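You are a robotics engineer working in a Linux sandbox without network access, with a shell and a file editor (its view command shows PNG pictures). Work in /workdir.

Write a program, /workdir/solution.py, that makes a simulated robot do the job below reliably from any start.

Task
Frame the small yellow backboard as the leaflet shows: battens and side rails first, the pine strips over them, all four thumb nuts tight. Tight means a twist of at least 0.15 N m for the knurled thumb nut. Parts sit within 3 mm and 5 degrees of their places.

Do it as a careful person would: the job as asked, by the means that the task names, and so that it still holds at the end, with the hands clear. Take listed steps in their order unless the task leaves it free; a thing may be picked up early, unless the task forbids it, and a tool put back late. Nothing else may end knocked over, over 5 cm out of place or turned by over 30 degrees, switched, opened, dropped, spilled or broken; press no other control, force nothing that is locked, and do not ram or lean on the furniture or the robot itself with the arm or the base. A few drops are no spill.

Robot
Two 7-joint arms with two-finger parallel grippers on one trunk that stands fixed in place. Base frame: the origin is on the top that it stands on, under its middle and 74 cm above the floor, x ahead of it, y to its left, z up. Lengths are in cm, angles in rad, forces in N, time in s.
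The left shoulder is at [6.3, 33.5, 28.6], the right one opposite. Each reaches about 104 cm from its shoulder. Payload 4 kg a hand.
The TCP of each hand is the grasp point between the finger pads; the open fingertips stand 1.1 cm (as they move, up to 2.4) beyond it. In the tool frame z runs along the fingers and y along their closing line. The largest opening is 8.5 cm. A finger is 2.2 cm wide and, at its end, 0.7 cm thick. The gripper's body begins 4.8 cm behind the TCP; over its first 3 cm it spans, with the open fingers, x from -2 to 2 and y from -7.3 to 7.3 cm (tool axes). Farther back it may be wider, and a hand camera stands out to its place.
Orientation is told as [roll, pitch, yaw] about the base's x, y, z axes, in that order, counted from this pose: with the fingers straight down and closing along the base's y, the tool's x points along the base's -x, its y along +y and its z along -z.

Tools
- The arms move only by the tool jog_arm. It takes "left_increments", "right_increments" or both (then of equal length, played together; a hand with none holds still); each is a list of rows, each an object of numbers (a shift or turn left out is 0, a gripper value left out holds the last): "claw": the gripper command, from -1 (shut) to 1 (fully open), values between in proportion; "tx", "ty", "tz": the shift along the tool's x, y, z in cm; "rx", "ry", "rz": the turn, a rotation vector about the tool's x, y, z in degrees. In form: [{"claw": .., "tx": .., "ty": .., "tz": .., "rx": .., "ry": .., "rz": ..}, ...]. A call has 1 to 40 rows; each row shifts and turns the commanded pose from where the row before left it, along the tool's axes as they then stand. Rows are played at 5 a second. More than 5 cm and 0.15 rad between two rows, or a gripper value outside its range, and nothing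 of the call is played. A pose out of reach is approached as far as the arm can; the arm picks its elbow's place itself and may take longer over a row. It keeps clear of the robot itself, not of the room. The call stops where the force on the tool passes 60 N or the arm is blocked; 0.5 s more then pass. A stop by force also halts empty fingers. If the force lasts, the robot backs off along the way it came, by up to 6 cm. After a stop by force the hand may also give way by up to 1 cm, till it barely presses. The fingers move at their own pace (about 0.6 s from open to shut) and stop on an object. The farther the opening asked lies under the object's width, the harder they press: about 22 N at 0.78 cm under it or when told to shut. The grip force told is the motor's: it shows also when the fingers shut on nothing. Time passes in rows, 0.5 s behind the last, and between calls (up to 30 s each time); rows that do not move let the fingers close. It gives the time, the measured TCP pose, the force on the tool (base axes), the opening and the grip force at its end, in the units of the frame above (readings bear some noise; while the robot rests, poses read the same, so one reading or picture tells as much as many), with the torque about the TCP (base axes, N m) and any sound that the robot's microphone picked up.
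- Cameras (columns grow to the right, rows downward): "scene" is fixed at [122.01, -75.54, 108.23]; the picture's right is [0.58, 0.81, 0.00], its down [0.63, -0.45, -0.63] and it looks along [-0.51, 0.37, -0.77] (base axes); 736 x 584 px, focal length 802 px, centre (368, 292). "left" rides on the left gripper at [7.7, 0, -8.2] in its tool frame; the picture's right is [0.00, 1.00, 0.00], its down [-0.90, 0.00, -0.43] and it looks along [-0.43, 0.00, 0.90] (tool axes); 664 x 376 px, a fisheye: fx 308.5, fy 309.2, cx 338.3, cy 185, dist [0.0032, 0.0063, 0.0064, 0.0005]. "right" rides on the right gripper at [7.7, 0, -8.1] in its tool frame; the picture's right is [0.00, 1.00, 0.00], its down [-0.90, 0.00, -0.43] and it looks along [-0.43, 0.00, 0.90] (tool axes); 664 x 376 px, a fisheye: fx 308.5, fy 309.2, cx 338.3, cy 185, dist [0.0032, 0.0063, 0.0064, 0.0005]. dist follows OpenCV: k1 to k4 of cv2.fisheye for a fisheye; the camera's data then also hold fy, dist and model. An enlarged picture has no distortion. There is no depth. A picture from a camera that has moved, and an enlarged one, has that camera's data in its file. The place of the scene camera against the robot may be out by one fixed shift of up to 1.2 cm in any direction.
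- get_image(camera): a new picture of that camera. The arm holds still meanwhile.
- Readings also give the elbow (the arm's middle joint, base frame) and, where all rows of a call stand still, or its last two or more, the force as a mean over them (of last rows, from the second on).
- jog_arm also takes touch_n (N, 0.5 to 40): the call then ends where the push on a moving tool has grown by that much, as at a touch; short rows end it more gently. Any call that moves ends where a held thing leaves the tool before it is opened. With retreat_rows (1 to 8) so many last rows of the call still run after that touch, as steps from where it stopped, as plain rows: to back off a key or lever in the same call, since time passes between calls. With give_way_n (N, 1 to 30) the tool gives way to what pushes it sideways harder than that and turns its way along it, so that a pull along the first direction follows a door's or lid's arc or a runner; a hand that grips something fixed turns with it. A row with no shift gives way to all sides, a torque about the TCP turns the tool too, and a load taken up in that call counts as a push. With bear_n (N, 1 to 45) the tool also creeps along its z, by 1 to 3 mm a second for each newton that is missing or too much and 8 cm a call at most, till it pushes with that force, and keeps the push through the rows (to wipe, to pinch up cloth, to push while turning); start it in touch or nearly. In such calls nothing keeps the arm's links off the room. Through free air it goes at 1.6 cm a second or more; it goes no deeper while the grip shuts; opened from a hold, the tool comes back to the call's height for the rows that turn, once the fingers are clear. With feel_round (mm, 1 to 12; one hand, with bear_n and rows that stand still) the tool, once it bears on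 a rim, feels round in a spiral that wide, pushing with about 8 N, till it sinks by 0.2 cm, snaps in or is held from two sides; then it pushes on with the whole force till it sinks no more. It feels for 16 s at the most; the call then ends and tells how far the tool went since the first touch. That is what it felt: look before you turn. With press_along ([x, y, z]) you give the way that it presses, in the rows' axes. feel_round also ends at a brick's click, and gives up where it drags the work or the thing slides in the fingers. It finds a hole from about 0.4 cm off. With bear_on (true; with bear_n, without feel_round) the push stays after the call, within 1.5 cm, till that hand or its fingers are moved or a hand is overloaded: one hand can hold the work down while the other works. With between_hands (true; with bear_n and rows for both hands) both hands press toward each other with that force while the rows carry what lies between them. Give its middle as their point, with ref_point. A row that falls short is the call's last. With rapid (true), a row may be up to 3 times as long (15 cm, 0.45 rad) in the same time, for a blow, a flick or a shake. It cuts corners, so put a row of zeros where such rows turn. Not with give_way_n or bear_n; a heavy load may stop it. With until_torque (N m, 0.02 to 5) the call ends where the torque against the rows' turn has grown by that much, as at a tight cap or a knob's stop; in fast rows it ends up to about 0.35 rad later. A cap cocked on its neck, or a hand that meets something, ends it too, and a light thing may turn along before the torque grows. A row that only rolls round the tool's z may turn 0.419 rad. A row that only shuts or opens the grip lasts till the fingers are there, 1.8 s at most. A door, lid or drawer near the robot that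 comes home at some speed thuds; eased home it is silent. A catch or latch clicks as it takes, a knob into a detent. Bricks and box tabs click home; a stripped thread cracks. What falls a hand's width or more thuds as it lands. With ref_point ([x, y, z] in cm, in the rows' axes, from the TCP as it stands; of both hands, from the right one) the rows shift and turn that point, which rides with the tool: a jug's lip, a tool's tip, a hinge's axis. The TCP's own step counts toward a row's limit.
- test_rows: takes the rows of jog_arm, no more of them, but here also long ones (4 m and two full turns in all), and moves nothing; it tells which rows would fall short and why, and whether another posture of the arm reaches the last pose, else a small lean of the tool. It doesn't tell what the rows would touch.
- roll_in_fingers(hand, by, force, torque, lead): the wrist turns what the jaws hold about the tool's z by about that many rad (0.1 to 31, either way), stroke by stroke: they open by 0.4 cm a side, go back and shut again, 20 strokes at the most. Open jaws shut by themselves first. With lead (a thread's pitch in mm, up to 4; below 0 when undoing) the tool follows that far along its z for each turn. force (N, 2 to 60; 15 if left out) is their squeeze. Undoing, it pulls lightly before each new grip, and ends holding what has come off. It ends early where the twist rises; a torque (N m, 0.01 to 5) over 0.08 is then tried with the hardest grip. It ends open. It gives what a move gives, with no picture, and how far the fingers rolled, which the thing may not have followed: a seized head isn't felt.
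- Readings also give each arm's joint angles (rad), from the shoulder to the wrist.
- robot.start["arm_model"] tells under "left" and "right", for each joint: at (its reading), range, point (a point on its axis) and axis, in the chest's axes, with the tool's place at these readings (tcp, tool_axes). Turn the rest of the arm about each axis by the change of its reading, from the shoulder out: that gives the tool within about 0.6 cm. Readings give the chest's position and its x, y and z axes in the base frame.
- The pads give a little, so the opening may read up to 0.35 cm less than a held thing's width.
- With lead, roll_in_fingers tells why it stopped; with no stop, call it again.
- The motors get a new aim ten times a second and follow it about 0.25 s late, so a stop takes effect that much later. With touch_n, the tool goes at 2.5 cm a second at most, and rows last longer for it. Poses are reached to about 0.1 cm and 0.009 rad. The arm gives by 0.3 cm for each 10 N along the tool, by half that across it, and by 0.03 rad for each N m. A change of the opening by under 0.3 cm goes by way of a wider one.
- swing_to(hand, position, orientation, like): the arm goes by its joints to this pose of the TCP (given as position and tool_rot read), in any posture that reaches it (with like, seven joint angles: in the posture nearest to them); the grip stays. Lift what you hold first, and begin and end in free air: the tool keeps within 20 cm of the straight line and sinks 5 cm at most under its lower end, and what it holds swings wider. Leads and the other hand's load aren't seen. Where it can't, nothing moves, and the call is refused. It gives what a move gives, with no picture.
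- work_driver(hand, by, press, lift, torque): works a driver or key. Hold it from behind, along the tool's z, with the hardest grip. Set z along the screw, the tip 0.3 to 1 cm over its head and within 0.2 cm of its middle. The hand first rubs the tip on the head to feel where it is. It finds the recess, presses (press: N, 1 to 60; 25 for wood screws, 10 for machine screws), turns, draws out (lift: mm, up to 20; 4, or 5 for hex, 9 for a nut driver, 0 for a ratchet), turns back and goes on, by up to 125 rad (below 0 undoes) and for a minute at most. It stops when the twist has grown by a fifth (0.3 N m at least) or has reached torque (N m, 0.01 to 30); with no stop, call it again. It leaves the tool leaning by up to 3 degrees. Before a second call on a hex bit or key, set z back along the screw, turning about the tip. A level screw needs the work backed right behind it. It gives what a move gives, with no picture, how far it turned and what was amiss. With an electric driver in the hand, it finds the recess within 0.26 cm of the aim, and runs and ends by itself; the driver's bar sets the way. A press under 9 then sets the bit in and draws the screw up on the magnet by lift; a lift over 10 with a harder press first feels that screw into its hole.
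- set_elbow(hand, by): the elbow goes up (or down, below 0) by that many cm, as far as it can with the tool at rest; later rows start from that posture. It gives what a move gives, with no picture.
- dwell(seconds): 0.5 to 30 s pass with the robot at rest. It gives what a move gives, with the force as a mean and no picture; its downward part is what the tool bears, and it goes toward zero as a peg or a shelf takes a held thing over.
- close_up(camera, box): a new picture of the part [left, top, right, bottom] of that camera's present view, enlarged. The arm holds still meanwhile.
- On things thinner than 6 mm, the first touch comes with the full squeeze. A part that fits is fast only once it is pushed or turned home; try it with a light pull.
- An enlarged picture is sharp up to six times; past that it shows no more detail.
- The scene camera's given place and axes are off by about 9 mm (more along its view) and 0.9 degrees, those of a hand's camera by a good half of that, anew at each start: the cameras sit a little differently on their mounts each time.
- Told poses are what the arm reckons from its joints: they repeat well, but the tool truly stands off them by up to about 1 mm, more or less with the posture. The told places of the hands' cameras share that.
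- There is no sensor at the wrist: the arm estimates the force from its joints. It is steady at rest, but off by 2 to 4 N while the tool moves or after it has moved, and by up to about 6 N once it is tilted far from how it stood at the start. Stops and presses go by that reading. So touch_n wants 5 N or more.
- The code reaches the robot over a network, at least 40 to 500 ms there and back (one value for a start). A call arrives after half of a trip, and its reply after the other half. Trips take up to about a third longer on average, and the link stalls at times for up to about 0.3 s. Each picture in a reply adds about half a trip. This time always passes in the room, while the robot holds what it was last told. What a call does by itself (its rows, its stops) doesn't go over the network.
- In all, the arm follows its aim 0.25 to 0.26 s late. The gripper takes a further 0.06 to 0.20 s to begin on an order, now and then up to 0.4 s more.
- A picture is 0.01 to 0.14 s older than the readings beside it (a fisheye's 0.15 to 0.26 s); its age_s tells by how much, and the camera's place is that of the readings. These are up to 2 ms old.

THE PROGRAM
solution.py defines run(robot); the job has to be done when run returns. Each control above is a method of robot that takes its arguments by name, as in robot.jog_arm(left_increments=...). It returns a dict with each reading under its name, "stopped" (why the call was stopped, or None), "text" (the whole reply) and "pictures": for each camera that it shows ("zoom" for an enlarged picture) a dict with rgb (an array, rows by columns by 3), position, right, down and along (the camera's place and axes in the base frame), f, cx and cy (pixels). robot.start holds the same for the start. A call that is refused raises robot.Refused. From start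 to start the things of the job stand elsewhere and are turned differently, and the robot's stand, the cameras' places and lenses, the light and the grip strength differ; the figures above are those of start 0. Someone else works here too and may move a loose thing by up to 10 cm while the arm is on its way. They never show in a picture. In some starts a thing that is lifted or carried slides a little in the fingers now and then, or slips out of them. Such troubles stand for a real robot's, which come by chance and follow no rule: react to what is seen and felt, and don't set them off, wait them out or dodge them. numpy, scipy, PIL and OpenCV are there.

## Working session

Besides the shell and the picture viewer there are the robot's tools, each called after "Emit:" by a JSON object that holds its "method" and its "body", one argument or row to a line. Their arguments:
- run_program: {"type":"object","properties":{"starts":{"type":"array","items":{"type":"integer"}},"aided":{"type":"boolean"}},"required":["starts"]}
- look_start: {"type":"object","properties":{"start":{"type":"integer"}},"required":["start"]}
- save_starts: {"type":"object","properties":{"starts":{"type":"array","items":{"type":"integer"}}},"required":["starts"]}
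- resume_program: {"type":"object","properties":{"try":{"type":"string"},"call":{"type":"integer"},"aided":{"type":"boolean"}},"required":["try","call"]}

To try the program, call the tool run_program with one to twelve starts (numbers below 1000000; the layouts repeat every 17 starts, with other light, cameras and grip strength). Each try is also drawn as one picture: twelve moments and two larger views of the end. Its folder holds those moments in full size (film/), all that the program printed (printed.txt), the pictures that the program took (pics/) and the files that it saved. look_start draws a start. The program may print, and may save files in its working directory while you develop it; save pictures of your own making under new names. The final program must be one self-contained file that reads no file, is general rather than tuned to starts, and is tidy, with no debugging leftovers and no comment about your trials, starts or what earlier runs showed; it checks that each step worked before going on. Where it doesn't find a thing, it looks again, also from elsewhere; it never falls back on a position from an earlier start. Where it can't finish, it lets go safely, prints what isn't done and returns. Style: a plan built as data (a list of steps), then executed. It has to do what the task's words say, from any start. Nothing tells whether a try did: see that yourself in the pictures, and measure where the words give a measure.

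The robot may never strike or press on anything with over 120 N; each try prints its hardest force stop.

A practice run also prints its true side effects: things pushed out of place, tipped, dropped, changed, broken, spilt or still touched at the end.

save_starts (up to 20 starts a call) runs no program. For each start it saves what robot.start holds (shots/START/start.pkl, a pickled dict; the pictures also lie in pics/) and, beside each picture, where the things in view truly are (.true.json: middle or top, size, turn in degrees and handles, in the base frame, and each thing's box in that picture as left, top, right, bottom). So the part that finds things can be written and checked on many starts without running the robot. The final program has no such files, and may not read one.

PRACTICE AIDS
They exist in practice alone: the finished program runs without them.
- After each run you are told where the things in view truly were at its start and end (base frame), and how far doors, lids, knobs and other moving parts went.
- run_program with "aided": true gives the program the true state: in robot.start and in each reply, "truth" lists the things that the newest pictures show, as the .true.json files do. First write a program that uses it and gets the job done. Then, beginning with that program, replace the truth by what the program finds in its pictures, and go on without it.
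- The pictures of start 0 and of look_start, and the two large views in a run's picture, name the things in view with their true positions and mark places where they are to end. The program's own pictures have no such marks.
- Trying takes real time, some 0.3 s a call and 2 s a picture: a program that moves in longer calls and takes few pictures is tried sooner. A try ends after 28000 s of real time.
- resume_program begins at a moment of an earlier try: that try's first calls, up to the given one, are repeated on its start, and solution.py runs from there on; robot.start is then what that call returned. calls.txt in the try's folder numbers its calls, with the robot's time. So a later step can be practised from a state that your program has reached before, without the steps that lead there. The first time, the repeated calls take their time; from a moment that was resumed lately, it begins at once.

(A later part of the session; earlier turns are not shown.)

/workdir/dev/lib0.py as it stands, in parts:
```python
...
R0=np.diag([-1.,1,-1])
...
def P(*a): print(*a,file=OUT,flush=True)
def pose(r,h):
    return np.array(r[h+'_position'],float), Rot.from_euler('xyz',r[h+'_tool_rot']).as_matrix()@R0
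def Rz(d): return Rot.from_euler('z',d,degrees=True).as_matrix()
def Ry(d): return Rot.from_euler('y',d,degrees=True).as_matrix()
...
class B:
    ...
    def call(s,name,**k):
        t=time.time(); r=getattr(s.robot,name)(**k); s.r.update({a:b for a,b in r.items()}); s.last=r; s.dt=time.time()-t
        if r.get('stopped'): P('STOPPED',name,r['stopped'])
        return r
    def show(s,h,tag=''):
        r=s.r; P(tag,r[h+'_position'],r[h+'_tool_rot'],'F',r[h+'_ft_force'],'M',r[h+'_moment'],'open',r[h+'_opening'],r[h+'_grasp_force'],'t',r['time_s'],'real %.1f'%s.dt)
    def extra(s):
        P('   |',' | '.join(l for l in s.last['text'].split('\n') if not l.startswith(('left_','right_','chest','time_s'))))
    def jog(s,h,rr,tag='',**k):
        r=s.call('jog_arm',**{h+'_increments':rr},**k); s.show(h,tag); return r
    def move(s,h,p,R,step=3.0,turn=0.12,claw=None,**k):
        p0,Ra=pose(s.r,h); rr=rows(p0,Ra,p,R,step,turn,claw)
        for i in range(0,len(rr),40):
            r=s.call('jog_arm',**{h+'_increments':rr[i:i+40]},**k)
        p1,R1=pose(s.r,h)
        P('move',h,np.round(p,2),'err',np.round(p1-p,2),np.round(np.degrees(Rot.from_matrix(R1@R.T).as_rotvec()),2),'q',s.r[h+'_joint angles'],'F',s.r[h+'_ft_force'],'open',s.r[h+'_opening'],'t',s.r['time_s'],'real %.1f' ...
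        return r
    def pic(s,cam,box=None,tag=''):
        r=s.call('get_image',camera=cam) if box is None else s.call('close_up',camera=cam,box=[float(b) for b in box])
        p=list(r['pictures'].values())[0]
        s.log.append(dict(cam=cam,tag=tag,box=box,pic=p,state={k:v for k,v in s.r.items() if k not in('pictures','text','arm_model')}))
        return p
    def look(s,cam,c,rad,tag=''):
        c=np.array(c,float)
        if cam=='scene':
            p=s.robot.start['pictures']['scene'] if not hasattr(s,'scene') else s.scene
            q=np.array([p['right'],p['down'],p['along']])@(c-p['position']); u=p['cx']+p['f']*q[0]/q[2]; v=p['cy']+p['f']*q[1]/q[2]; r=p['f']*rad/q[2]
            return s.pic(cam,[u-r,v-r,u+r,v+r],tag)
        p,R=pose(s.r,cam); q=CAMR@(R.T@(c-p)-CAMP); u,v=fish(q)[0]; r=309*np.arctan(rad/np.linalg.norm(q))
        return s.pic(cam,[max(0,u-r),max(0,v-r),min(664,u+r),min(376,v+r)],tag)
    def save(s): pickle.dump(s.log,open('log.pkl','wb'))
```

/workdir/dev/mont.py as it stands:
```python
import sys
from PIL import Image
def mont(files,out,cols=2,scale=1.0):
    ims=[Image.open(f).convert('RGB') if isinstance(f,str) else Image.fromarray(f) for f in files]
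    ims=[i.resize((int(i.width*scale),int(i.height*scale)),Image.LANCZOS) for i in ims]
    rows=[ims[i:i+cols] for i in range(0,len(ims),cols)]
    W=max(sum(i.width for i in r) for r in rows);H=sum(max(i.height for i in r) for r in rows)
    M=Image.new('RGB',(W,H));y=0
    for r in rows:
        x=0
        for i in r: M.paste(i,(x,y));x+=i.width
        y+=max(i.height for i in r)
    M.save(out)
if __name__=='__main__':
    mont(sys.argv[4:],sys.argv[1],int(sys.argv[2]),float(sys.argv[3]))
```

```bash
cd /workdir; d=$(ls -d runs/* | tail -1); cat $d/out.txt | cut -c1-250;  python3 dev/mont.py dev/m0.png 4 0.65 $(ls $d/pics/*.png | tail -8)
```

```text
move left [54.26  3.84 40.  ] err [ 0.01 -0.02 -0.07] [-0.11  0.   -0.  ] q [0.452, 0.695, -0.298, 0.578, 0.199, 1.883, 2.52] F [-0.5, 0.8, 0.4] open 8.53 t 1.3 real 1.3
move left [32 14 42] err [-0.03  0.01  0.1 ] [-0.11 -0.29 -0.  ] q [0.269, 0.026, -0.372, 1.47, 0.012, 1.641, 2.503] F [0.8, 1.6, 0.6] open 8.53 t 3.8 real 2.3
move right [ 52 -28  18] err [-0.06  0.07 -0.08] [-0.    0.17  0.41] q [0.485, 0.527, 0.572, 1.663, -0.319, 1.051, -1.379] F [0.1, -0.1, 0.3] open 8.53 t 7.4 real 2.9
z [51.94, -27.97, 17.99] [0.002, -0.002, 1.574] [0.485, 0.525, 0.572, 1.665, -0.321, 1.049, -1.379] [0.0, 0.1, 0.0]
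y [51.94, -27.97, 17.98] [0.002, -0.002, 1.574] [0.485, 0.525, 0.572, 1.665, -0.321, 1.049, -1.379] [-0.2, 0.0, 0.2]
y [51.94, -27.97, 17.99] [0.002, -0.002, 1.574] [0.485, 0.525, 0.572, 1.665, -0.321, 1.049, -1.379] [-0.4, 0.4, 0.3]
y [51.94, -27.97, 17.99] [0.002, -0.002, 1.574] [0.485, 0.525, 0.572, 1.665, -0.321, 1.049, -1.379] [-0.6, 0.2, 0.1]
y [51.94, -27.97, 17.99] [0.002, -0.002, 1.574] [0.485, 0.525, 0.572, 1.665, -0.321, 1.049, -1.379] [-0.8, 0.4, 0.1]
y [51.84, -27.92, 17.96] [0.002, -0.002, 1.574] [0.487, 0.524, 0.572, 1.667, -0.319, 1.047, -1.381] [-0.5, 0.6, 0.2]
y [51.78, -28.02, 17.96] [0.002, -0.002, 1.574] [0.485, 0.522, 0.572, 1.67, -0.319, 1.047, -1.379] [-0.3, 1.0, 0.0]
y [51.78, -28.01, 17.96] [0.002, -0.002, 1.574] [0.485, 0.522, 0.572, 1.669, -0.319, 1.047, -1.379] [-0.4, 1.1, 0.3]
y [51.78, -28.01, 17.96] [0.002, -0.002, 1.574] [0.485, 0.522, 0.572, 1.669, -0.319, 1.047, -1.379] [-0.8, 1.2, 0.1]
y [51.71, -27.95, 18.0] [0.002, -0.002, 1.574] [0.487, 0.52, 0.572, 1.672, -0.319, 1.045, -1.381] [0.1, 1.9, 0.4]
y [51.71, -27.95, 18.0] [0.002, -0.002, 1.574] [0.487, 0.52, 0.572, 1.672, -0.319, 1.045, -1.381] [0.3, 1.7, 0.6]
rz [51.71, -27.95, 18.0] [0.002, -0.002, 1.574] [0.487, 0.52, 0.572, 1.672, -0.319, 1.045, -1.381] [0.5, 1.7, 0.6]
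rz [51.71, -27.95, 18.0] [0.002, -0.002, 1.564] [0.489, 0.52, 0.576, 1.672, -0.321, 1.045, -1.389] [1.2, 1.4, 0.0]
rz [51.71, -27.95, 17.99] [0.001, -0.002, 1.565] [0.489, 0.52, 0.574, 1.672, -0.321, 1.045, -1.388] [0.9, 1.4, 0.1]
rz [51.72, -27.95, 18.0] [0.001, -0.002, 1.565] [0.489, 0.52, 0.574, 1.672, -0.321, 1.045, -1.388] [1.0, 1.5, 0.3]
rz [51.71, -27.95, 18.0] [0.002, -0.002, 1.557] [0.49, 0.52, 0.578, 1.672, -0.321, 1.045, -1.396] [1.7, 2.1, 0.5]
rz [51.72, -27.95, 17.99] [0.002, -0.002, 1.557] [0.49, 0.52, 0.578, 1.672, -0.321, 1.045, -1.396] [1.6, 1.9, 0.4]
rz [51.72, -27.95, 17.99] [0.002, -0.002, 1.557] [0.49, 0.52, 0.578, 1.672, -0.321, 1.045, -1.396] [1.6, 1.9, 0.3]
rz [51.72, -27.96, 18.0] [0.002, -0.002, 1.551] [0.49, 0.52, 0.578, 1.672, -0.323, 1.045, -1.4] [1.9, 1.5, 0.6]
-rz [51.71, -27.95, 17.98] [0.002, -0.002, 1.548] [0.492, 0.522, 0.579, 1.672, -0.323, 1.045, -1.403] [1.5, 1.5, 0.8]
-rz [51.72, -27.95, 17.99] [0.002, -0.002, 1.557] [0.49, 0.52, 0.578, 1.672, -0.321, 1.045, -1.396] [1.7, 1.3, 0.9]
-rz [51.71, -27.95, 17.99] [0.002, -0.002, 1.557] [0.49, 0.52, 0.578, 1.672, -0.321, 1.045, -1.396] [1.8, 1.0, 0.7]
-rz [51.71, -27.95, 17.99] [0.002, -0.002, 1.557] [0.49, 0.52, 0.578, 1.672, -0.321, 1.045, -1.396] [1.8, 0.7, 0.9]
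-rz [51.72, -27.95, 17.98] [0.002, -0.002, 1.565] [0.489, 0.52, 0.574, 1.672, -0.321, 1.045, -1.388] [1.1, 0.7, 0.9]
-rz [51.72, -27.95, 17.99] [0.002, -0.002, 1.565] [0.489, 0.52, 0.574, 1.672, -0.321, 1.045, -1.388] [1.4, 0.7, 0.8]
move right [ 52.  -12.5   5.5] err [-0.03 -0.05 -0.08] [-0.4  -0.17  0.13] q [0.712, 0.789, 0.475, 1.648, -0.452, 0.815, -1.614] F [0.5, -0.3, 0.8] open 8.53 t 32.5 real 1.9
STOPPED jog_arm stopped in row 29 (right hand): the force on the tool changed by as much as was asked; the commanded pose now lies on the row's line, as far along as the tool got
touch 8.5 [52.03, -12.56, 2.88] [-0.002, 0.004, 1.572] F [0.7, 0.3, 1.2] M [0.08, 0.04, 0.12] open 8.53 0.7 t 39.0 real 7.2
   | right joints allow a turn about the tool's z of: [1.92, -5.934] | stopped in row 29 (right hand): the force on the tool changed by as much as was asked; the commanded pose now lies on the row's line, as far along as the tool got
up [52.01, -12.59, 3.83] [-0.005, 0.003, 1.571] F [0.6, 0.7, -0.7] M [0.07, 0.02, -0.01] open 8.53 0.1 t 39.9 real 2.5
move right [ 52.  -12.5   5.5] err [-0.03  0.03  0.1 ] [-0.    0.23  0.01] q [0.705, 0.787, 0.471, 1.641, -0.454, 0.829, -1.611] F [0.2, 0.5, 0.8] open 5.04 t 41.4 real 1.1
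STOPPED jog_arm stopped in row 21 (right hand): the force on the tool changed by as much as was asked; the commanded pose now lies on the row's line, as far along as the tool got
touch 5.0 [51.98, -12.45, 3.88] [0.004, 0.0, 1.571] F [0.9, 0.6, 0.8] M [-0.07, 0.26, 0.1] open 5.0 0.1 t 46.3 real 5.9
   | right joints allow a turn about the tool's z of: [1.92, -5.934] | stopped in row 21 (right hand): the force on the tool changed by as much as was asked; the commanded pose now lies on the row's line, as far along as the tool got
up [51.95, -12.51, 4.9] [0.002, 0.0, 1.571] F [1.5, 0.4, 0.0] M [-0.09, 0.12, -0.02] open 5.04 0.1 t 47.2 real 2.1
move right [ 52.  -12.5   5.5] err [0.03 0.   0.  ] [-0.    0.23  0.01] q [0.703, 0.789, 0.469, 1.641, -0.454, 0.826, -1.609] F [1.8, 1.5, 0.5] open 3.31 t 48.6 real 0.9
STOPPED jog_arm stopped in row 17 (right hand): the force on the tool changed by as much as was asked; the commanded pose now lies on the row's line, as far along as the tool got
touch 3.3 [52.02, -12.43, 4.13] [0.004, 0.0, 1.571] F [1.0, -0.2, 1.5] M [0.16, 0.16, -0.02] open 3.31 0.1 t 52.7 real 4.7
   | right joints allow a turn about the tool's z of: [1.92, -5.934] | stopped in row 17 (right hand): the force on the tool changed by as much as was asked; the commanded pose now lies on the row's line, as far along as the tool got
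up [51.98, -12.47, 5.1] [0.002, 0.0, 1.571] F [1.1, 0.2, 1.4] M [0.08, 0.04, 0.03] open 3.31 0.0 t 53.6 real 2.5
move right [ 52.  -12.5   5.5] err [0.   0.04 0.  ] [-0.    0.11  0.01] q [0.705, 0.789, 0.469, 1.642, -0.454, 0.826, -1.611] F [1.6, 0.7, -0.1] open 2.45 t 55.0 real 1.3
STOPPED jog_arm stopped in row 17 (right hand): the force on the tool changed by as much as was asked; the commanded pose now lies on the row's line, as far along as the tool got
touch 2.4 [52.0, -12.49, 4.2] [0.004, 0.0, 1.571] F [-0.3, 0.2, 1.2] M [-0.06, -0.05, 0.03] open 2.41 0.0 t 59.1 real 4.6
   | right joints allow a turn about the tool's z of: [1.92, -5.934] | stopped in row 17 (right hand): the force on the tool changed by as much as was asked; the commanded pose now lies on the row's line, as far along as the tool got
up [52.03, -12.45, 5.19] [0.002, 0.0, 1.571] F [0.5, -0.3, 0.5] M [0.14, -0.12, -0.01] open 2.45 0.1 t 59.9 real 2.5
move right [ 52.  -12.5   5.5] err [ 0.02 -0.09 -0.02] [-0.    0.11  0.01] q [0.703, 0.787, 0.469, 1.644, -0.454, 0.824, -1.609] F [1.9, 0.2, -0.1] open 0.25 t 61.4 real 1.4
STOPPED jog_arm stopped in row 17 (right hand): the force on the tool changed by as much as was asked; the commanded pose now lies on the row's line, as far along as the tool got
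touch 0.2 [52.03, -12.53, 4.2] [0.0, 0.0, 1.571] F [0.4, -0.5, 0.9] M [0.19, 0.04, 0.0] open 0.14 0.0 t 65.4 real 5.2
   | right joints allow a turn about the tool's z of: [1.92, -5.934] | stopped in row 17 (right hand): the force on the tool changed by as much as was asked; the commanded pose now lies on the row's line, as far along as the tool got
up [52.06, -12.55, 5.2] [-0.002, 0.0, 1.571] F [1.5, 0.2, 0.2] M [-0.01, 0.15, -0.02] open 0.22 0.0 t 66.3 real 2.3
move right [ 52.  -12.5  12. ] err [-0.11 -0.03  0.09] [ 0.   -0.11  0.01] q [0.738, 0.682, 0.52, 1.597, -0.389, 0.967, -1.66] F [0.9, 0.2, -0.6] open 0.22 t 67.6 real 1.0
move right [ 71 -17  12] err [ 0.    0.   -0.11] [-0.    0.17  0.01] q [0.393, 1.063, 0.485, 0.763, -0.428, 1.391, -1.628] F [1.2, 0.5, 1.0] open 3.6 t 69.7 real 1.7
move right [ 71.  -17.    3.6] err [0.02 0.02 0.  ] [0.   0.   0.01] q [0.4, 1.147, 0.463, 0.855, -0.449, 1.218, -1.604] F [0.1, 0.2, 0.5] open 3.6 t 72.2 real 2.2
grip [71.04, -16.98, 3.63] [0.0, 0.0, 1.571] F [0.4, 0.2, 0.5] M [0.06, 0.05, 0.08] open 2.41 25.1 t 73.8 real 2.3
   | right joints allow a turn about the tool's z of: [1.571, -5.236]
move right [ 71 -17  10] err [0.   0.01 0.01] [ 0.   -0.11  0.01] q [0.396, 1.073, 0.473, 0.798, -0.424, 1.34, -1.625] F [1.5, 0.6, -0.3] open 0.0 t 76.2 real 2.9
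STOPPED jog_arm stopped in row 1 (right hand): the held thing left the tool; the commanded pose is now the measured one
move right [ 52.  -21.3  10. ] err [18.98  4.31 -0.03] [  0.     0.   -89.99] q [0.396, 1.075, 0.473, 0.798, -0.424, 1.34, -1.625] F [0.7, 0.9, 0.0] open 0.0 t 77.6 real 1.1
move right [ 52.  -23.8   9.2] err [-0.04  0.02 -0.04] [ 0.   -0.23  0.09] q [0.248, 0.63, 0.08, 1.738, -0.065, 0.773, -0.136] F [1.6, 0.5, 0.1] open 0.0 t 81.1 real 2.9
move right [ 52.  -21.3   9.2] err [ 0.   -0.06 -0.03] [-0.11 -0.11 -0.09] q [0.302, 0.639, 0.084, 1.716, -0.066, 0.789, -0.19] F [1.4, 0.2, -0.3] open 0.0 t 82.2 real 0.7
z [52.01, -21.36, 9.17] [0.002, 0.002, 3.14] [0.3, 0.639, 0.082, 1.716, -0.066, 0.787, -0.188] [0.8, -0.3, 0.4]
insert [52.02, -21.27, 8.13] [0.002, 0.0, 3.14] F [0.1, 0.2, 0.8] M [0.07, -0.11, 0.02] open 0.0 20.2 t 85.6 real 1.8
   | right joints allow a turn about the tool's z of: [3.665, -4.189]
insert [52.06, -21.28, 7.16] [0.002, 0.002, 3.142] F [0.5, -0.1, 1.5] M [-0.08, 0.11, 0.22] open 0.0 20.1 t 87.3 real 1.8
   | right joints allow a turn about the tool's z of: [3.665, -4.189]
insert [51.98, -21.35, 6.14] [0.002, 0.002, 3.14] F [0.5, -0.4, 1.5] M [0.15, 0.03, 0.05] open 0.0 20.2 t 88.9 real 1.6
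   | right joints allow a turn about the tool's z of: [3.665, -4.189]
insert [52.05, -21.29, 5.11] [0.002, 0.002, 3.14] F [1.1, 0.3, 1.0] M [-0.06, 0.09, 0.08] open 0.0 20.2 t 90.7 real 2.0
   | right joints allow a turn about the tool's z of: [3.665, -4.189]
insert [51.98, -21.3, 4.2] [0.002, 0.002, 3.14] F [0.9, 0.2, 0.5] M [-0.09, 0.14, 0.05] open 0.0 15.3 t 92.3 real 1.9
   | right joints allow a turn about the tool's z of: [3.665, -4.189]
open [52.06, -21.32, 4.19] [-0.002, -0.004, 3.142] F [1.9, 0.3, 0.2] M [0.02, 0.19, -0.11] open 4.0 0.0 t 93.9 real 2.8
up [52.02, -21.32, 12.13] [-0.002, -0.004, 3.142] F [1.9, -0.4, 0.3] M [0.03, 0.11, -0.12] open 4.0 0.0 t 95.4 real 1.0
```

View /workdir/dev/m0.png

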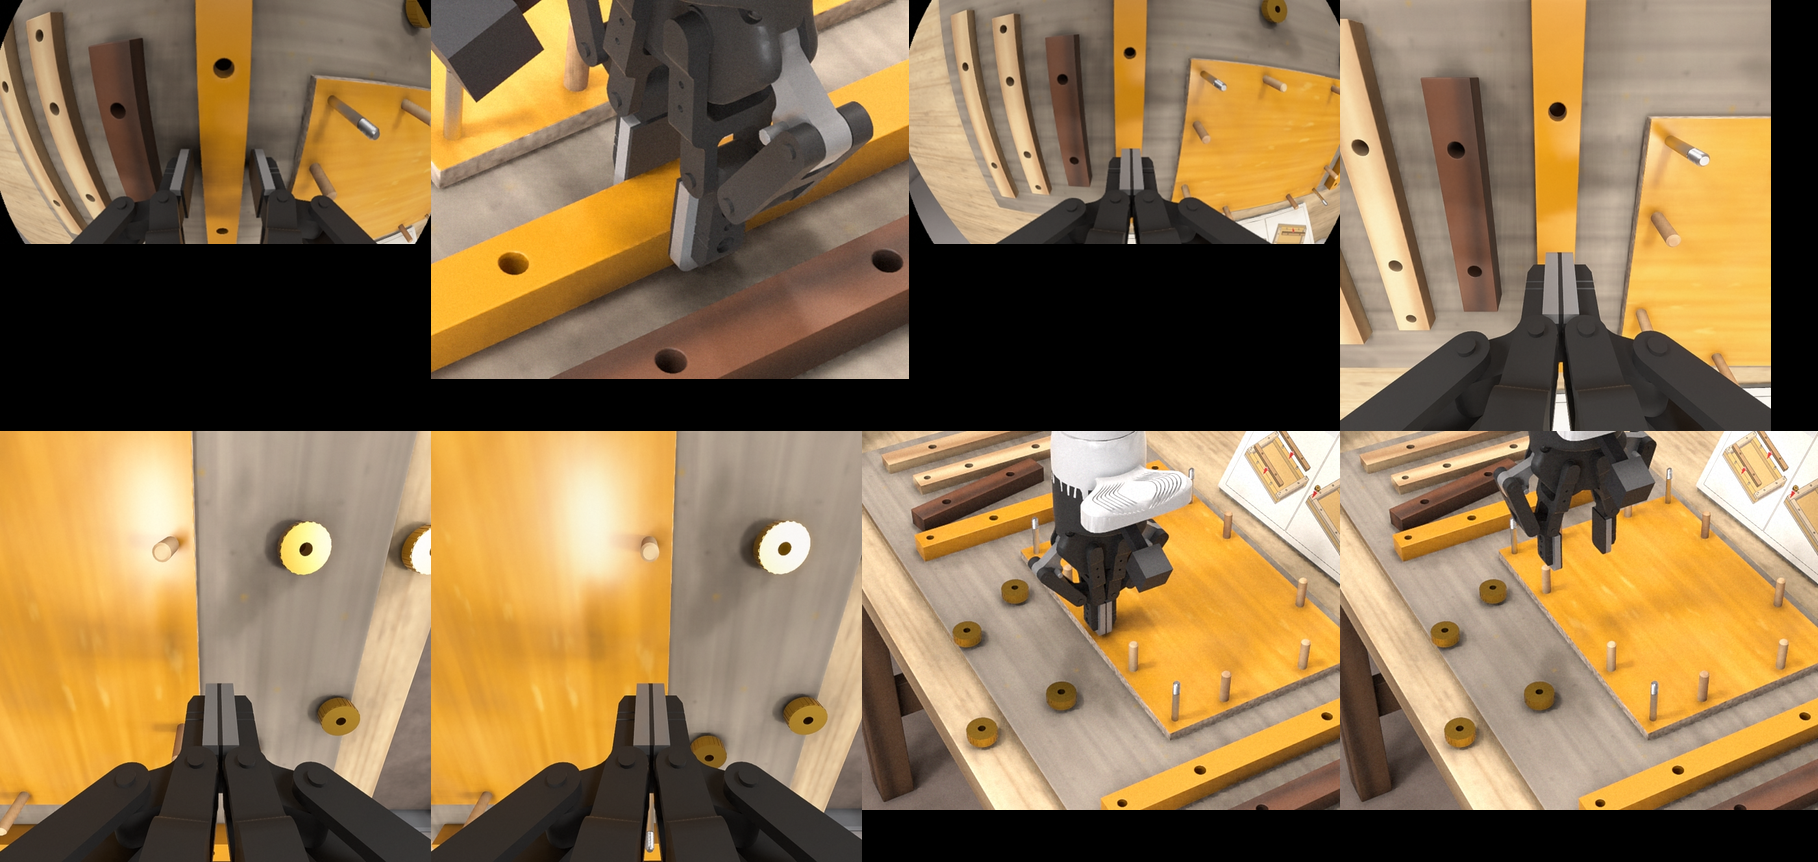

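```bash
cd /workdir
cat dev/lib0.py > solution.py; cat >> solution.py <<'EOF'
def cl(w): return w/4.25-1
def run(robot):
    b=B(robot); h='right'
    p,R=pose(b.r,'left'); b.move('left',[p[0],p[1],40],R); b.move('left',[32,14,42],R0)
    b.move(h,[52,-28,18],Rz(90)@R0)
    def pick(x,y,z,yaw,lean=0):
        R=Rz(yaw)@Ry(lean)@R0; p=np.array([x,y,z+0.25+1.1*abs(np.sin(np.radians(lean)))])-2.4*R[:,2]
        for k in range(3):
            b.move(h,p+[0,0,9],R,claw=cl(3.8)); b.move(h,p,R,step=1)
            b.jog(h,[dict(claw=-1),{},{}],'grip')
            for i in range(2): b.jog(h,[dict(tz=-.25)]*2,'lift')
            b.move(h,p+[0,0,9],R,step=1)
            if b.r['right_opening']>2: return
            P('LOST')
    def put(x,y,z,yaw,lean=0,pics=False):
        R=Rz(yaw)@Ry(lean)@R0; p=np.array([x,y,z+0.25+1.1*abs(np.sin(np.radians(lean)))])-2.4*R[:,2]
        hv=np.array([0,0,6.6-z])
        b.move(h,p+hv+[0,0,2],R)
        if pics: b.move(h,p+hv+2.5*R[:,1],R); b.jog(h,[{}]); b.pic(h,[200,0,476,376])
        b.move(h,p+hv,R); b.jog(h,[{}]);
        if pics: b.pic(h,[200,0,476,376])
        d=R.T@[0,0,-.2]
        for i in range(6):
            r=b.jog(h,[dict(tx=d[0],ty=d[1],tz=d[2])]*5,'insert',touch_n=10)
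            if r['stopped']: break
        P('height over seat',b.r['right_position'][2]-p[2])
        b.jog(h,[dict(claw=cl(4))],'open'); b.jog(h,[dict(tz=-2)]*4,'up')
    pick(71,-17,.9,90); put(52,-21.3,1.8,180,pics=True)
    pick(33,-17,.9,90); put(52,-3.7,1.8,180)
    pick(76.5,-17,.9,90); put(64.8,-12.5,1.8,90,pics=True)
    b.look('scene',[52,-12,3],17)
    pick(27.3,-22.1,.9,101); put(39.2,-12.5,1.8,90)
    pick(22,-17,.9,90,15); put(39.2,-12.5,3.6,90,15,pics=True)
    b.look('scene',[52,-12,3],17)
    pick(43.4,-25.6,.9,90); b.pic(h,[280,180,400,300])
    b.move(h,[39.2,-21.3,9.5],Rz(180)@R0); b.jog(h,[{}]); b.pic(h,[280,180,400,330])
    b.save()
EOF
```

```text
(no output)
```

Emit:
{"method": "run_program", "body": {
  "starts": [1]
}}

```text
start 1: the program ran to its end; ended at 162 s after 101 calls; force stops 0; side effects: frame nut0 is still touched; picture: runs/006_start1/film.png
truly, at the start (base frame, cm): small yellow backboard middle [52.0, -12.5, 3.4], turned 0.0 degrees; yellow frame batten middle [33.0, -17.0, 1.8], turned 90.0 degrees; yellow frame batten middle [71.0, -17.0, 1.8], turned 90.0 degrees; brown side rail middle [27.3, -22.1, 1.8], turned -79.0 degrees; brown side rail middle [76.5, -17.0, 1.8], turned 90.0 degrees; short pine cover strip middle [22.0, -17.0, 1.5], turned 90.0 degrees; short pine cover strip middle [82.0, -17.0, 1.5], turned 90.0 degrees; long pine cover strip middle [16.5, -17.0, 1.5], turned 90.0 degrees; long pine cover strip middle [87.5, -17.0, 1.5], turned 90.0 degrees; knurled thumb nut middle [43.4, -25.6, 1.5], turned 73.0 degrees; knurled thumb nut middle [46.8, -31.9, 1.5], turned -175.0 degrees; knurled thumb nut middle [57.6, -35.3, 0.6], turned 59.0 degrees; knurled thumb nut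 middle [57.8, -28.1, 1.5], turned 79.0 degrees; picture frame leaflet middle [57.0, 12.2, 13.3], turned 3.0 degrees; frame work board middle [52.0, -17.0, 0.5], turned 0.0 degrees
truly, at the end (base frame, cm): small yellow backboard middle [52.1, -12.5, 3.4], turned 0.0 degrees; yellow frame batten middle [52.1, -3.7, 2.7], turned -180.0 degrees; yellow frame batten middle [52.1, -21.3, 2.7], turned -180.0 degrees; brown side rail middle [39.3, -12.5, 2.7], turned -90.0 degrees; brown side rail middle [64.9, -12.5, 2.7], turned 90.0 degrees; short pine cover strip middle [39.3, -12.5, 4.2], turned 90.0 degrees; short pine cover strip middle [82.0, -17.0, 1.5], turned 90.0 degrees; long pine cover strip middle [16.5, -17.0, 1.5], turned 90.0 degrees; long pine cover strip middle [87.5, -17.0, 1.5], turned 90.0 degrees; knurled thumb nut middle [39.3, -21.3, 7.5], turned 157.0 degrees; knurled thumb nut middle [46.8, -31.9, 1.5], turned -175.0 degrees; knurled thumb nut middle [57.6, -35.3, 0.6], turned 59.0 degrees; knurled thumb nut middle [57.8, -28.1, 1.5], turned 79.0 degrees; frame work board middle [52.0, -17.0, 0.5], turned 0.0 degrees; picture frame leaflet middle [57.0, 12.2, 13.3], turned 3.0 degrees
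```

```bash
cd /workdir; d=$(ls -d runs/* | tail -1); grep -v "^move" $d/out.txt | sed 's/ real.*//; s/the force on the tool changed.*/touch/' | cut -c1-150; grep "^move" $d/out.txt | tail -16 | cut -c1-150; tail -2 $d/calls.txt;  python3 dev/mont.py dev/m0.png 5 0.55 $(ls $d/pics/*zoom.png)
```

```text
grip [71.02, -16.92, 3.62] [-0.002, -0.002, 1.569] F [0.1, 1.1, 0.6] M [-0.22, -0.17, 0.07] open 2.41 24.6 t 14.1
lift [70.97, -16.87, 4.03] [-0.002, 0.0, 1.569] F [-0.5, 1.6, 0.1] M [-0.22, -0.11, 0.0] open 2.41 24.9 t 15.2
lift [70.98, -16.88, 4.64] [-0.002, -0.002, 1.569] F [1.1, 0.7, -1.0] M [-0.07, 0.05, 0.0] open 2.41 25.1 t 16.3
 [51.97, -23.78, 9.24] [-0.004, 0.0, 3.142] F [1.0, 0.1, -0.1] M [0.02, 0.14, 0.04] open 2.41 24.8 t 24.1
 [51.97, -21.31, 9.2] [0.002, -0.005, 3.14] F [0.9, -0.5, 0.1] M [0.23, 0.13, 0.02] open 2.41 24.8 t 26.2
insert [52.03, -21.28, 8.34] [0.002, -0.007, 3.14] F [-0.8, 0.1, -0.1] M [0.05, 0.1, -0.05] open 2.41 24.6 t 28.9
insert [52.05, -21.3, 7.51] [0.002, -0.005, 3.14] F [0.9, 0.5, 3.0] M [-0.02, 0.03, 0.01] open 2.41 25.0 t 30.6
STOPPED jog_arm stopped in row 4 (right hand): touch
insert [52.06, -21.3, 7.51] [0.002, -0.003, 3.14] F [0.5, -0.5, 1.1] M [0.13, -0.11, 0.16] open 2.41 24.2 t 32.1
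height over seat 3.0600000000000005
open [52.06, -21.29, 7.4] [0.002, -0.003, 3.14] F [1.5, -0.6, 1.3] M [0.18, 0.12, 0.05] open 4.0 0.0 t 33.9
up [52.06, -21.28, 15.42] [0.002, -0.003, 3.14] F [0.3, 0.2, -0.1] M [-0.02, -0.07, 0.06] open 4.0 0.1 t 35.4
grip [32.92, -16.93, 3.55] [0.004, 0.0, 1.567] F [1.4, 0.8, 0.8] M [-0.11, 0.13, 0.08] open 2.41 24.4 t 43.0
lift [32.95, -16.93, 4.03] [0.004, 0.0, 1.566] F [1.6, -0.6, -0.8] M [0.15, 0.18, -0.04] open 2.41 24.5 t 44.1
lift [32.92, -16.96, 4.6] [0.004, 0.0, 1.566] F [1.4, 0.3, -0.9] M [-0.03, 0.03, -0.05] open 2.41 24.0 t 45.1
 [52.04, -3.71, 9.21] [0.0, 0.002, -3.14] F [1.0, -0.2, 0.0] M [0.18, 0.14, -0.03] open 2.41 25.1 t 52.7
insert [52.06, -3.67, 8.16] [0.0, 0.002, -3.14] F [1.1, 0.6, 0.0] M [-0.14, 0.09, 0.05] open 2.41 24.6 t 54.4
insert [52.01, -3.66, 7.33] [0.0, 0.007, -3.138] F [0.0, 0.8, 2.2] M [-0.11, 0.05, 0.03] open 2.41 24.7 t 56.1
STOPPED jog_arm stopped in row 4 (right hand): touch
insert [52.02, -3.69, 7.22] [0.0, 0.005, -3.138] F [0.9, 0.2, 0.3] M [0.05, 0.1, 0.07] open 2.41 24.7 t 57.7
height over seat 2.7700000000000005
open [52.0, -3.66, 7.34] [0.0, 0.007, -3.138] F [0.6, 0.4, 0.7] M [-0.06, 0.0, -0.04] open 4.0 0.1 t 58.8
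up [51.99, -3.75, 15.34] [0.0, 0.007, -3.138] F [1.3, 0.4, 0.7] M [0.14, 0.08, 0.09] open 4.0 0.1 t 60.3
grip [76.59, -16.95, 3.62] [0.001, 0.002, 1.569] F [1.2, 0.0, 1.2] M [0.14, 0.09, -0.02] open 2.41 24.8 t 68.5
lift [76.61, -17.06, 4.05] [0.001, 0.002, 1.569] F [0.6, 0.3, 1.0] M [-0.05, 0.13, -0.01] open 2.41 24.6 t 69.6
lift [76.59, -16.97, 4.58] [0.001, 0.002, 1.569] F [1.1, 0.5, 0.0] M [-0.14, 0.16, 0.02] open 2.41 25.5 t 70.7
 [62.2, -12.44, 9.3] [0.0, -0.002, 1.569] F [1.2, 1.1, -0.2] M [-0.1, 0.05, -0.01] open 2.41 24.9 t 78.9
 [64.85, -12.49, 9.16] [-0.002, 0.002, 1.569] F [1.2, -0.5, -1.0] M [0.12, 0.16, -0.08] open 2.41 24.3 t 81.0
insert [64.86, -12.47, 8.21] [-0.002, 0.002, 1.569] F [0.3, -0.6, 1.1] M [0.06, 0.05, 0.18] open 2.41 24.8 t 83.0
insert [64.85, -12.47, 7.21] [0.0, 0.002, 1.569] F [0.6, 0.6, 0.7] M [0.08, 0.13, 0.02] open 2.41 24.8 t 84.7
insert [64.86, -12.44, 6.22] [-0.002, 0.002, 1.569] F [0.8, 1.9, 0.4] M [-0.2, 0.12, 0.19] open 2.41 25.4 t 86.4
insert [64.84, -12.46, 5.17] [-0.002, 0.002, 1.571] F [1.2, 0.4, -0.2] M [0.0, -0.03, 0.05] open 2.41 24.7 t 88.2
insert [64.86, -12.48, 4.53] [0.0, 0.002, 1.569] F [0.2, -0.1, 6.0] M [-0.05, 0.28, 0.08] open 2.41 24.4 t 90.0
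STOPPED jog_arm stopped in row 4 (right hand): touch
insert [64.87, -12.48, 4.53] [-0.002, 0.002, 1.569] F [1.2, 1.3, 0.9] M [-0.08, 0.03, 0.04] open 2.41 24.8 t 91.6
height over seat 0.08000000000000096
open [64.87, -12.48, 4.52] [-0.002, 0.002, 1.569] F [1.3, 1.2, 0.2] M [-0.16, 0.06, 0.02] open 4.0 0.1 t 92.7
up [64.8, -12.45, 12.5] [-0.002, 0.002, 1.569] F [1.2, 0.1, 0.2] M [0.01, 0.23, 0.04] open 4.0 0.2 t 94.1
grip [27.28, -22.14, 3.49] [0.004, 0.0, 1.763] F [0.5, 0.6, 0.8] M [-0.07, -0.01, 0.07] open 2.41 25.1 t 102.3
lift [27.3, -22.12, 4.02] [0.004, 0.0, 1.763] F [1.1, 0.0, 1.2] M [0.03, 0.04, -0.01] open 2.41 25.0 t 103.4
lift [27.33, -22.15, 4.53] [0.004, 0.0, 1.763] F [1.9, 0.5, -0.3] M [0.02, 0.16, -0.03] open 2.41 24.9 t 104.5
 [39.28, -12.52, 9.26] [0.0, -0.007, 1.566] F [0.7, 0.2, 0.2] M [0.09, 0.04, 0.1] open 2.41 24.9 t 110.9
insert [39.23, -12.53, 8.26] [0.0, -0.005, 1.565] F [0.0, 0.2, 0.5] M [-0.1, -0.18, 0.07] open 2.41 24.6 t 112.5
insert [39.27, -12.54, 7.27] [0.0, -0.005, 1.565] F [1.4, 0.2, 0.3] M [-0.04, 0.18, -0.06] open 2.41 24.7 t 114.4
insert [39.27, -12.54, 6.26] [0.0, -0.005, 1.565] F [2.0, -0.4, -0.3] M [0.11, 0.22, 0.05] open 2.41 25.5 t 116.1
insert [39.25, -12.52, 5.26] [0.0, -0.007, 1.566] F [1.3, -0.4, 0.0] M [0.09, -0.02, 0.08] open 2.41 24.2 t 117.8
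STOPPED jog_arm stopped in row 5 (right hand): touch
insert [39.28, -12.56, 4.71] [0.0, -0.003, 1.564] F [1.6, -0.6, 1.0] M [-0.01, 0.29, 0.03] open 2.41 25.3 t 119.8
height over seat 0.2600000000000007
open [39.22, -12.5, 4.7] [0.0, -0.004, 1.569] F [0.8, -0.9, 0.7] M [0.16, 0.09, 0.01] open 4.0 0.1 t 121.0
up [39.25, -12.52, 12.73] [-0.002, -0.004, 1.569] F [1.2, -0.3, -0.5] M [0.09, 0.04, -0.04] open 4.0 0.1 t 122.5
grip [22.0, -16.34, 3.73] [0.002, 0.264, 1.578] F [1.1, 1.1, 0.5] M [-0.06, 0.04, -0.01] open 2.41 24.9 t 129.0
lift [22.02, -16.12, 4.23] [0.002, 0.264, 1.578] F [1.2, 1.1, -0.4] M [-0.04, 0.09, -0.11] open 2.41 24.5 t 130.0
lift [21.99, -16.05, 4.75] [0.002, 0.263, 1.576] F [0.7, -0.3, 0.3] M [0.06, 0.04, 0.01] open 2.41 24.9 t 131.1
 [36.7, -11.85, 9.5] [-0.002, 0.259, 1.569] F [1.0, -1.3, -0.5] M [0.17, 0.03, 0.09] open 2.41 25.1 t 137.5
 [39.2, -11.94, 9.39] [0.002, 0.265, 1.571] F [0.9, 1.2, 0.7] M [-0.16, 0.11, -0.01] open 2.41 24.8 t 139.6
insert [39.21, -11.79, 8.61] [0.006, 0.264, 1.573] F [1.8, 3.3, 4.8] M [-0.28, 0.28, -0.01] open 2.41 24.8 t 141.5
STOPPED jog_arm stopped in row 4 (right hand): touch
insert [39.2, -11.79, 8.44] [0.006, 0.26, 1.571] F [1.3, 1.0, 0.2] M [-0.17, 0.1, 0.05] open 2.41 24.8 t 143.0
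height over seat 1.9870770672934626
open [39.14, -11.89, 8.45] [0.006, 0.26, 1.571] F [1.9, 1.4, -0.2] M [-0.12, 0.21, -0.09] open 4.0 0.0 t 144.1
up [39.24, -9.86, 16.31] [0.004, 0.259, 1.571] F [1.1, -0.2, 0.8] M [0.1, 0.13, -0.04] open 4.0 0.0 t 145.6
grip [43.3, -25.56, 3.6] [-0.002, 0.004, 1.569] F [0.7, -0.3, -0.1] M [0.07, -0.05, 0.04] open 2.3 24.8 t 152.1
lift [43.31, -25.59, 4.11] [-0.004, 0.004, 1.569] F [0.5, -0.1, 0.1] M [0.09, -0.02, -0.07] open 2.3 24.5 t 153.2
lift [43.3, -25.54, 4.64] [-0.004, 0.004, 1.569] F [0.6, 0.2, -0.5] M [-0.04, -0.01, -0.07] open 2.3 24.6 t 154.3
 [39.21, -21.27, 9.58] [0.0, -0.004, -3.136] F [1.0, 0.8, -0.2] M [-0.07, 0.0, 0.05] open 2.3 24.8 t 161.3
move right [ 64.8  -12.5    9.25] err [ 0.03  0.   -0.11] [-0.11  0.   -0.1 ] q [0.644, 1.014, 0.735, 1.094, -0.642, 1.248, -1.538] F [1.0, 0.4, -0.4]
move right [ 27.3  -22.1   12.55] err [ 0.02 -0.04  0.2 ] [0.11 0.02 0.01] q [1.222, 0.206, 0.89, 2.426, -0.288, 0.606, -1.48] F [1.0, 0.6, 0.2] open 
move right [ 27.3  -22.1    3.55] err [ 0.02 -0.02 -0.04] [-0.04  0.22  0.01] q [0.749, 0.508, 0.374, 2.529, -0.92, 0.227, -0.888] F [1.1, 0.8, -0.3] 
move right [ 27.3  -22.1   12.55] err [-0.06  0.11 -0.02] [-0.04  0.22  0.01] q [1.255, 0.223, 0.929, 2.428, -0.318, 0.606, -1.454] F [0.8, -0.3, 0.0]
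move right [ 39.2  -12.5   11.25] err [ 0.03 -0.04  0.02] [-0.29 -0.23  0.01] q [1.14, 0.567, 0.834, 2.002, -0.567, 0.82, -1.55] F [0.7, 0.7, 0.7] ope
move right [ 39.2  -12.5    9.25] err [ 0.08 -0.02 -0.03] [ 0.4  -0.   -0.27] q [1.094, 0.6, 0.787, 2.021, -0.625, 0.77, -1.503] F [0.6, 0.3, 0.4] ope
move right [ 22.   -16.38  12.75] err [ 0.03 -0.1  -0.03] [-0.07  0.11 -0.13] q [1.808, 0.443, 1.086, 2.293, -0.265, 0.834, -2.105] F [2.2, 0.4, 1.2] 
move right [ 22.   -16.38   3.75] err [-0.03 -0.   -0.02] [-0.13  0.06 -0.23] q [1.552, 0.67, 0.777, 2.374, -0.564, 0.541, -1.894] F [0.2, 1.1, 0.0] o
move right [ 22.   -16.38  12.75] err [ 0.   -0.05 -0.01] [-0.13 -0.22  0.07] q [1.815, 0.44, 1.087, 2.295, -0.26, 0.831, -2.112] F [1.1, 0.1, 0.6] op
move right [ 39.2  -11.88  11.45] err [ 0.02  0.01 -0.03] [ 0.1 -0.  -0.1] q [1.297, 0.707, 0.902, 1.84, -0.372, 0.984, -1.834] F [0.2, 0.4, 0.3] open
move right [ 36.7  -11.88   9.45] err [-0.02  0.04  0.02] [ 0.16 -0.17 -0.06] q [1.34, 0.71, 0.887, 1.925, -0.398, 0.906, -1.85] F [1.1, -0.9, 0.1] op
move right [ 39.2  -11.88   9.45] err [-0.03 -0.06 -0.09] [-0.41  0.11 -0.13] q [1.281, 0.747, 0.874, 1.854, -0.394, 0.944, -1.829] F [0.8, 1.5, 1.4] 
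move right [ 43.4  -25.6   12.55] err [ 0.05 -0.04 -0.07] [-0.11 -0.11  0.01] q [0.761, 0.506, 0.787, 2.014, -0.489, 0.813, -1.262] F [1.2, 0.1, 0.1] 
move right [ 43.4  -25.6    3.55] err [-0.12  0.04  0.04] [-0.23 -0.11 -0.1 ] q [0.63, 0.682, 0.613, 2.093, -0.714, 0.581, -1.077] F [0.1, -0.4, 0.1] 
move right [ 43.4  -25.6   12.55] err [ 0.02 -0.05 -0.05] [ 0.    0.11 -0.1 ] q [0.761, 0.508, 0.792, 2.011, -0.494, 0.824, -1.257] F [0.2, 1.2, -1.2]
move right [ 39.2 -21.3   9.5] err [-0.03  0.03  0.05] [-0.    0.29  0.38] q [0.585, 0.447, 0.33, 2.126, -0.248, 0.609, -0.073] F [1.5, 0.7, -0.7] ope
100 161.3 s jog_arm
101 161.5 s close_up
```

View /workdir/dev/m0.png

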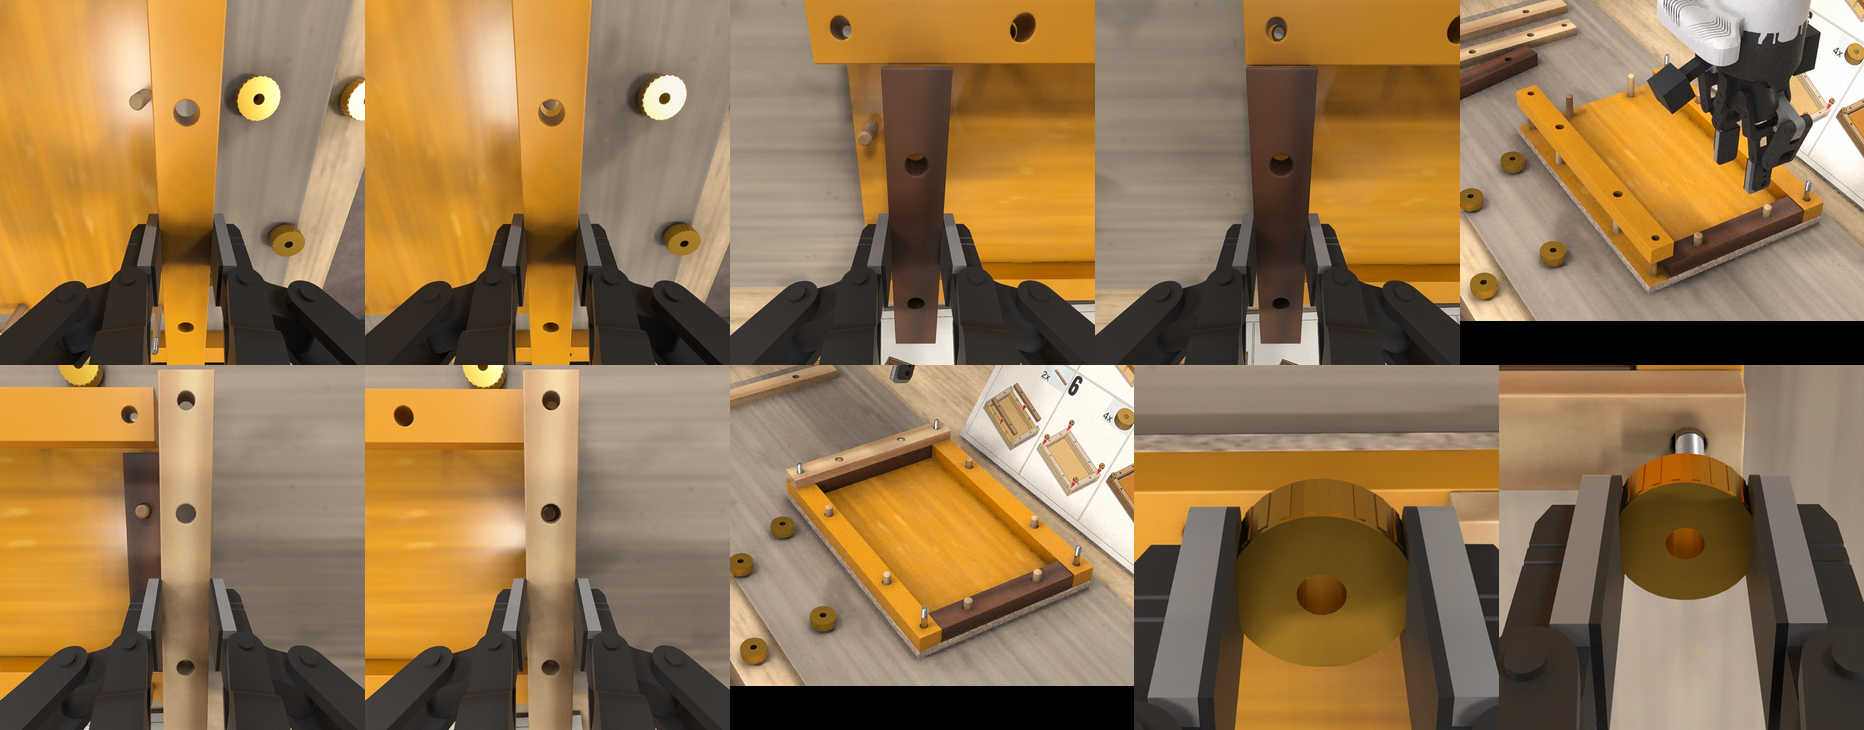

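```bash
cd /workdir
cat dev/lib0.py > solution.py; cat >> solution.py <<'EOF'
def cl(w): return w/4.25-1
def run(robot):
    b=B(robot); h='right'
    b.jog(h,[dict(tx=0.05),{}])
    b.jog(h,[dict(tz=.1)]*16,'down',touch_n=6); b.extra()
    b.look('scene',[39.3,-21.3,6],3)
    b.jog(h,[{}]*5,'bear',bear_n=5); b.extra()
    b.pic(h,[280,180,400,330])
    for i in range(6):
        b.call('roll_in_fingers',hand=h,by=6.0 if i==0 else 31,force=15,torque=0.25,lead=1.0); b.show(h,'roll'); b.extra(); P(b.r['right_joint angles'],{k:v for k,v in b.last.items() if not k.startswith(('left_','right_','chest','text'))})
        b.look('scene',[39.3,-21.3,6],3)
        if i==0: b.pic(h,[280,180,400,330])
        if 'torque' in b.last['text'] or 'twist' in b.last['text']: break
    b.save()
EOF
```

```text
(no output)
```

Emit:
{"method": "resume_program", "body": {
  "try": "runs/006_start1",
  "call": 100
}}

```text
start 1: the program crashed; ended at 166 s after 2 calls; force stops 0; side effects: frame nut0 is still touched; picture: runs/007_start1/film.png
truly, at the start (base frame, cm): small yellow backboard middle [52.0, -12.5, 3.4], turned 0.0 degrees; yellow frame batten middle [33.0, -17.0, 1.8], turned 90.0 degrees; yellow frame batten middle [71.0, -17.0, 1.8], turned 90.0 degrees; brown side rail middle [27.3, -22.1, 1.8], turned -79.0 degrees; brown side rail middle [76.5, -17.0, 1.8], turned 90.0 degrees; short pine cover strip middle [22.0, -17.0, 1.5], turned 90.0 degrees; short pine cover strip middle [82.0, -17.0, 1.5], turned 90.0 degrees; long pine cover strip middle [16.5, -17.0, 1.5], turned 90.0 degrees; long pine cover strip middle [87.5, -17.0, 1.5], turned 90.0 degrees; knurled thumb nut middle [43.4, -25.6, 1.5], turned 73.0 degrees; knurled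 thumb nut middle [46.8, -31.9, 1.5], turned -175.0 degrees; knurled thumb nut middle [57.6, -35.3, 0.6], turned 59.0 degrees; knurled thumb nut middle [57.8, -28.1, 1.5], turned 79.0 degrees; picture frame leaflet middle [57.0, 12.2, 13.3], turned 3.0 degrees; frame work board middle [52.0, -17.0, 0.5], turned 0.0 degrees
truly, at the end (base frame, cm): small yellow backboard middle [52.1, -12.5, 3.4], turned 0.0 degrees; yellow frame batten middle [52.1, -3.7, 2.7], turned -180.0 degrees; yellow frame batten middle [52.1, -21.3, 2.7], turned -180.0 degrees; brown side rail middle [39.3, -12.5, 2.7], turned -90.0 degrees; brown side rail middle [64.9, -12.5, 2.7], turned 90.0 degrees; short pine cover strip middle [39.3, -12.5, 4.2], turned 90.0 degrees; short pine cover strip middle [82.0, -17.0, 1.5], turned 90.0 degrees; long pine cover strip middle [16.5, -17.0, 1.5], turned 90.0 degrees; long pine cover strip middle [87.5, -17.0, 1.5], turned 90.0 degrees; knurled thumb nut middle [39.4, -21.3, 6.3], turned 158.0 degrees; knurled thumb nut middle [46.8, -31.9, 1.5], turned -175.0 degrees; knurled thumb nut middle [57.6, -35.3, 0.6], turned 59.0 degrees; knurled thumb nut middle [57.8, -28.1, 1.5], turned 79.0 degrees; frame work board middle [52.0, -17.0, 0.5], turned 0.0 degrees; picture frame leaflet middle [57.0, 12.2, 13.3], turned 3.0 degrees
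Traceback (most recent call last):
  File "solution.py", line 63, in run
    b.look('scene',[39.3,-21.3,6],3)
    ~~~~~~^^^^^^^^^^^^^^^^^^^^^^^^^^
  File "solution.py", line 52, in look
    p=s.robot.start['pictures']['scene'] if not hasattr(s,'scene') else s.scene
      ~~~~~~~~~~~~~~~~~~~~~~~~~^^^^^^^^^
KeyError: 'scene'
```

```bash
cd /workdir; d=$(ls -d runs/* | tail -1); cat $d/out.txt | cut -c1-600; python3 dev/mont.py dev/m0.png 5 0.5 $(ls $d/pics/*zoom.png | tail -8)
```

```text
 [39.28, -21.33, 9.54] [0.0, -0.003, -3.136] F [0.5, 0.8, -0.8] M [-0.15, -0.04, -0.02] open 2.3 25.2 t 162.4 real 1.1
STOPPED jog_arm stopped in row 14 (right hand): the force on the tool changed by as much as was asked; the commanded pose now lies on the row's line, as far along as the tool got
down [39.25, -21.33, 8.42] [0.0, -0.003, -3.136] F [0.6, 0.2, 0.4] M [-0.1, -0.07, 0.09] open 2.3 24.6 t 166.0 real 5.8
   | right joints allow a turn about the tool's z of: [4.014, -4.538] | stopped in row 14 (right hand): the force on the tool changed by as much as was asked; the commanded pose now lies on the row's line, as far along as the tool gotls: cannot access 'runs/007_start1/pics/*zoom.png': No such file or directory
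Traceback (most recent call last):
  File "/workdir/dev/mont.py", line 15, in <module>
    mont(sys.argv[4:],sys.argv[1],int(sys.argv[2]),float(sys.argv[3]))
    ~~~~^^^^^^^^^^^^^^^^^^^^^^^^^^^^^^^^^^^^^^^^^^^^^^^^^^^^^^^^^^^^^^
  File "/workdir/dev/mont.py", line 7, in mont
    W=max(sum(i.width for i in r) for r in rows);H=sum(max(i.height for i in r) for r in rows)
ValueError: max() iterable argument is empty
```

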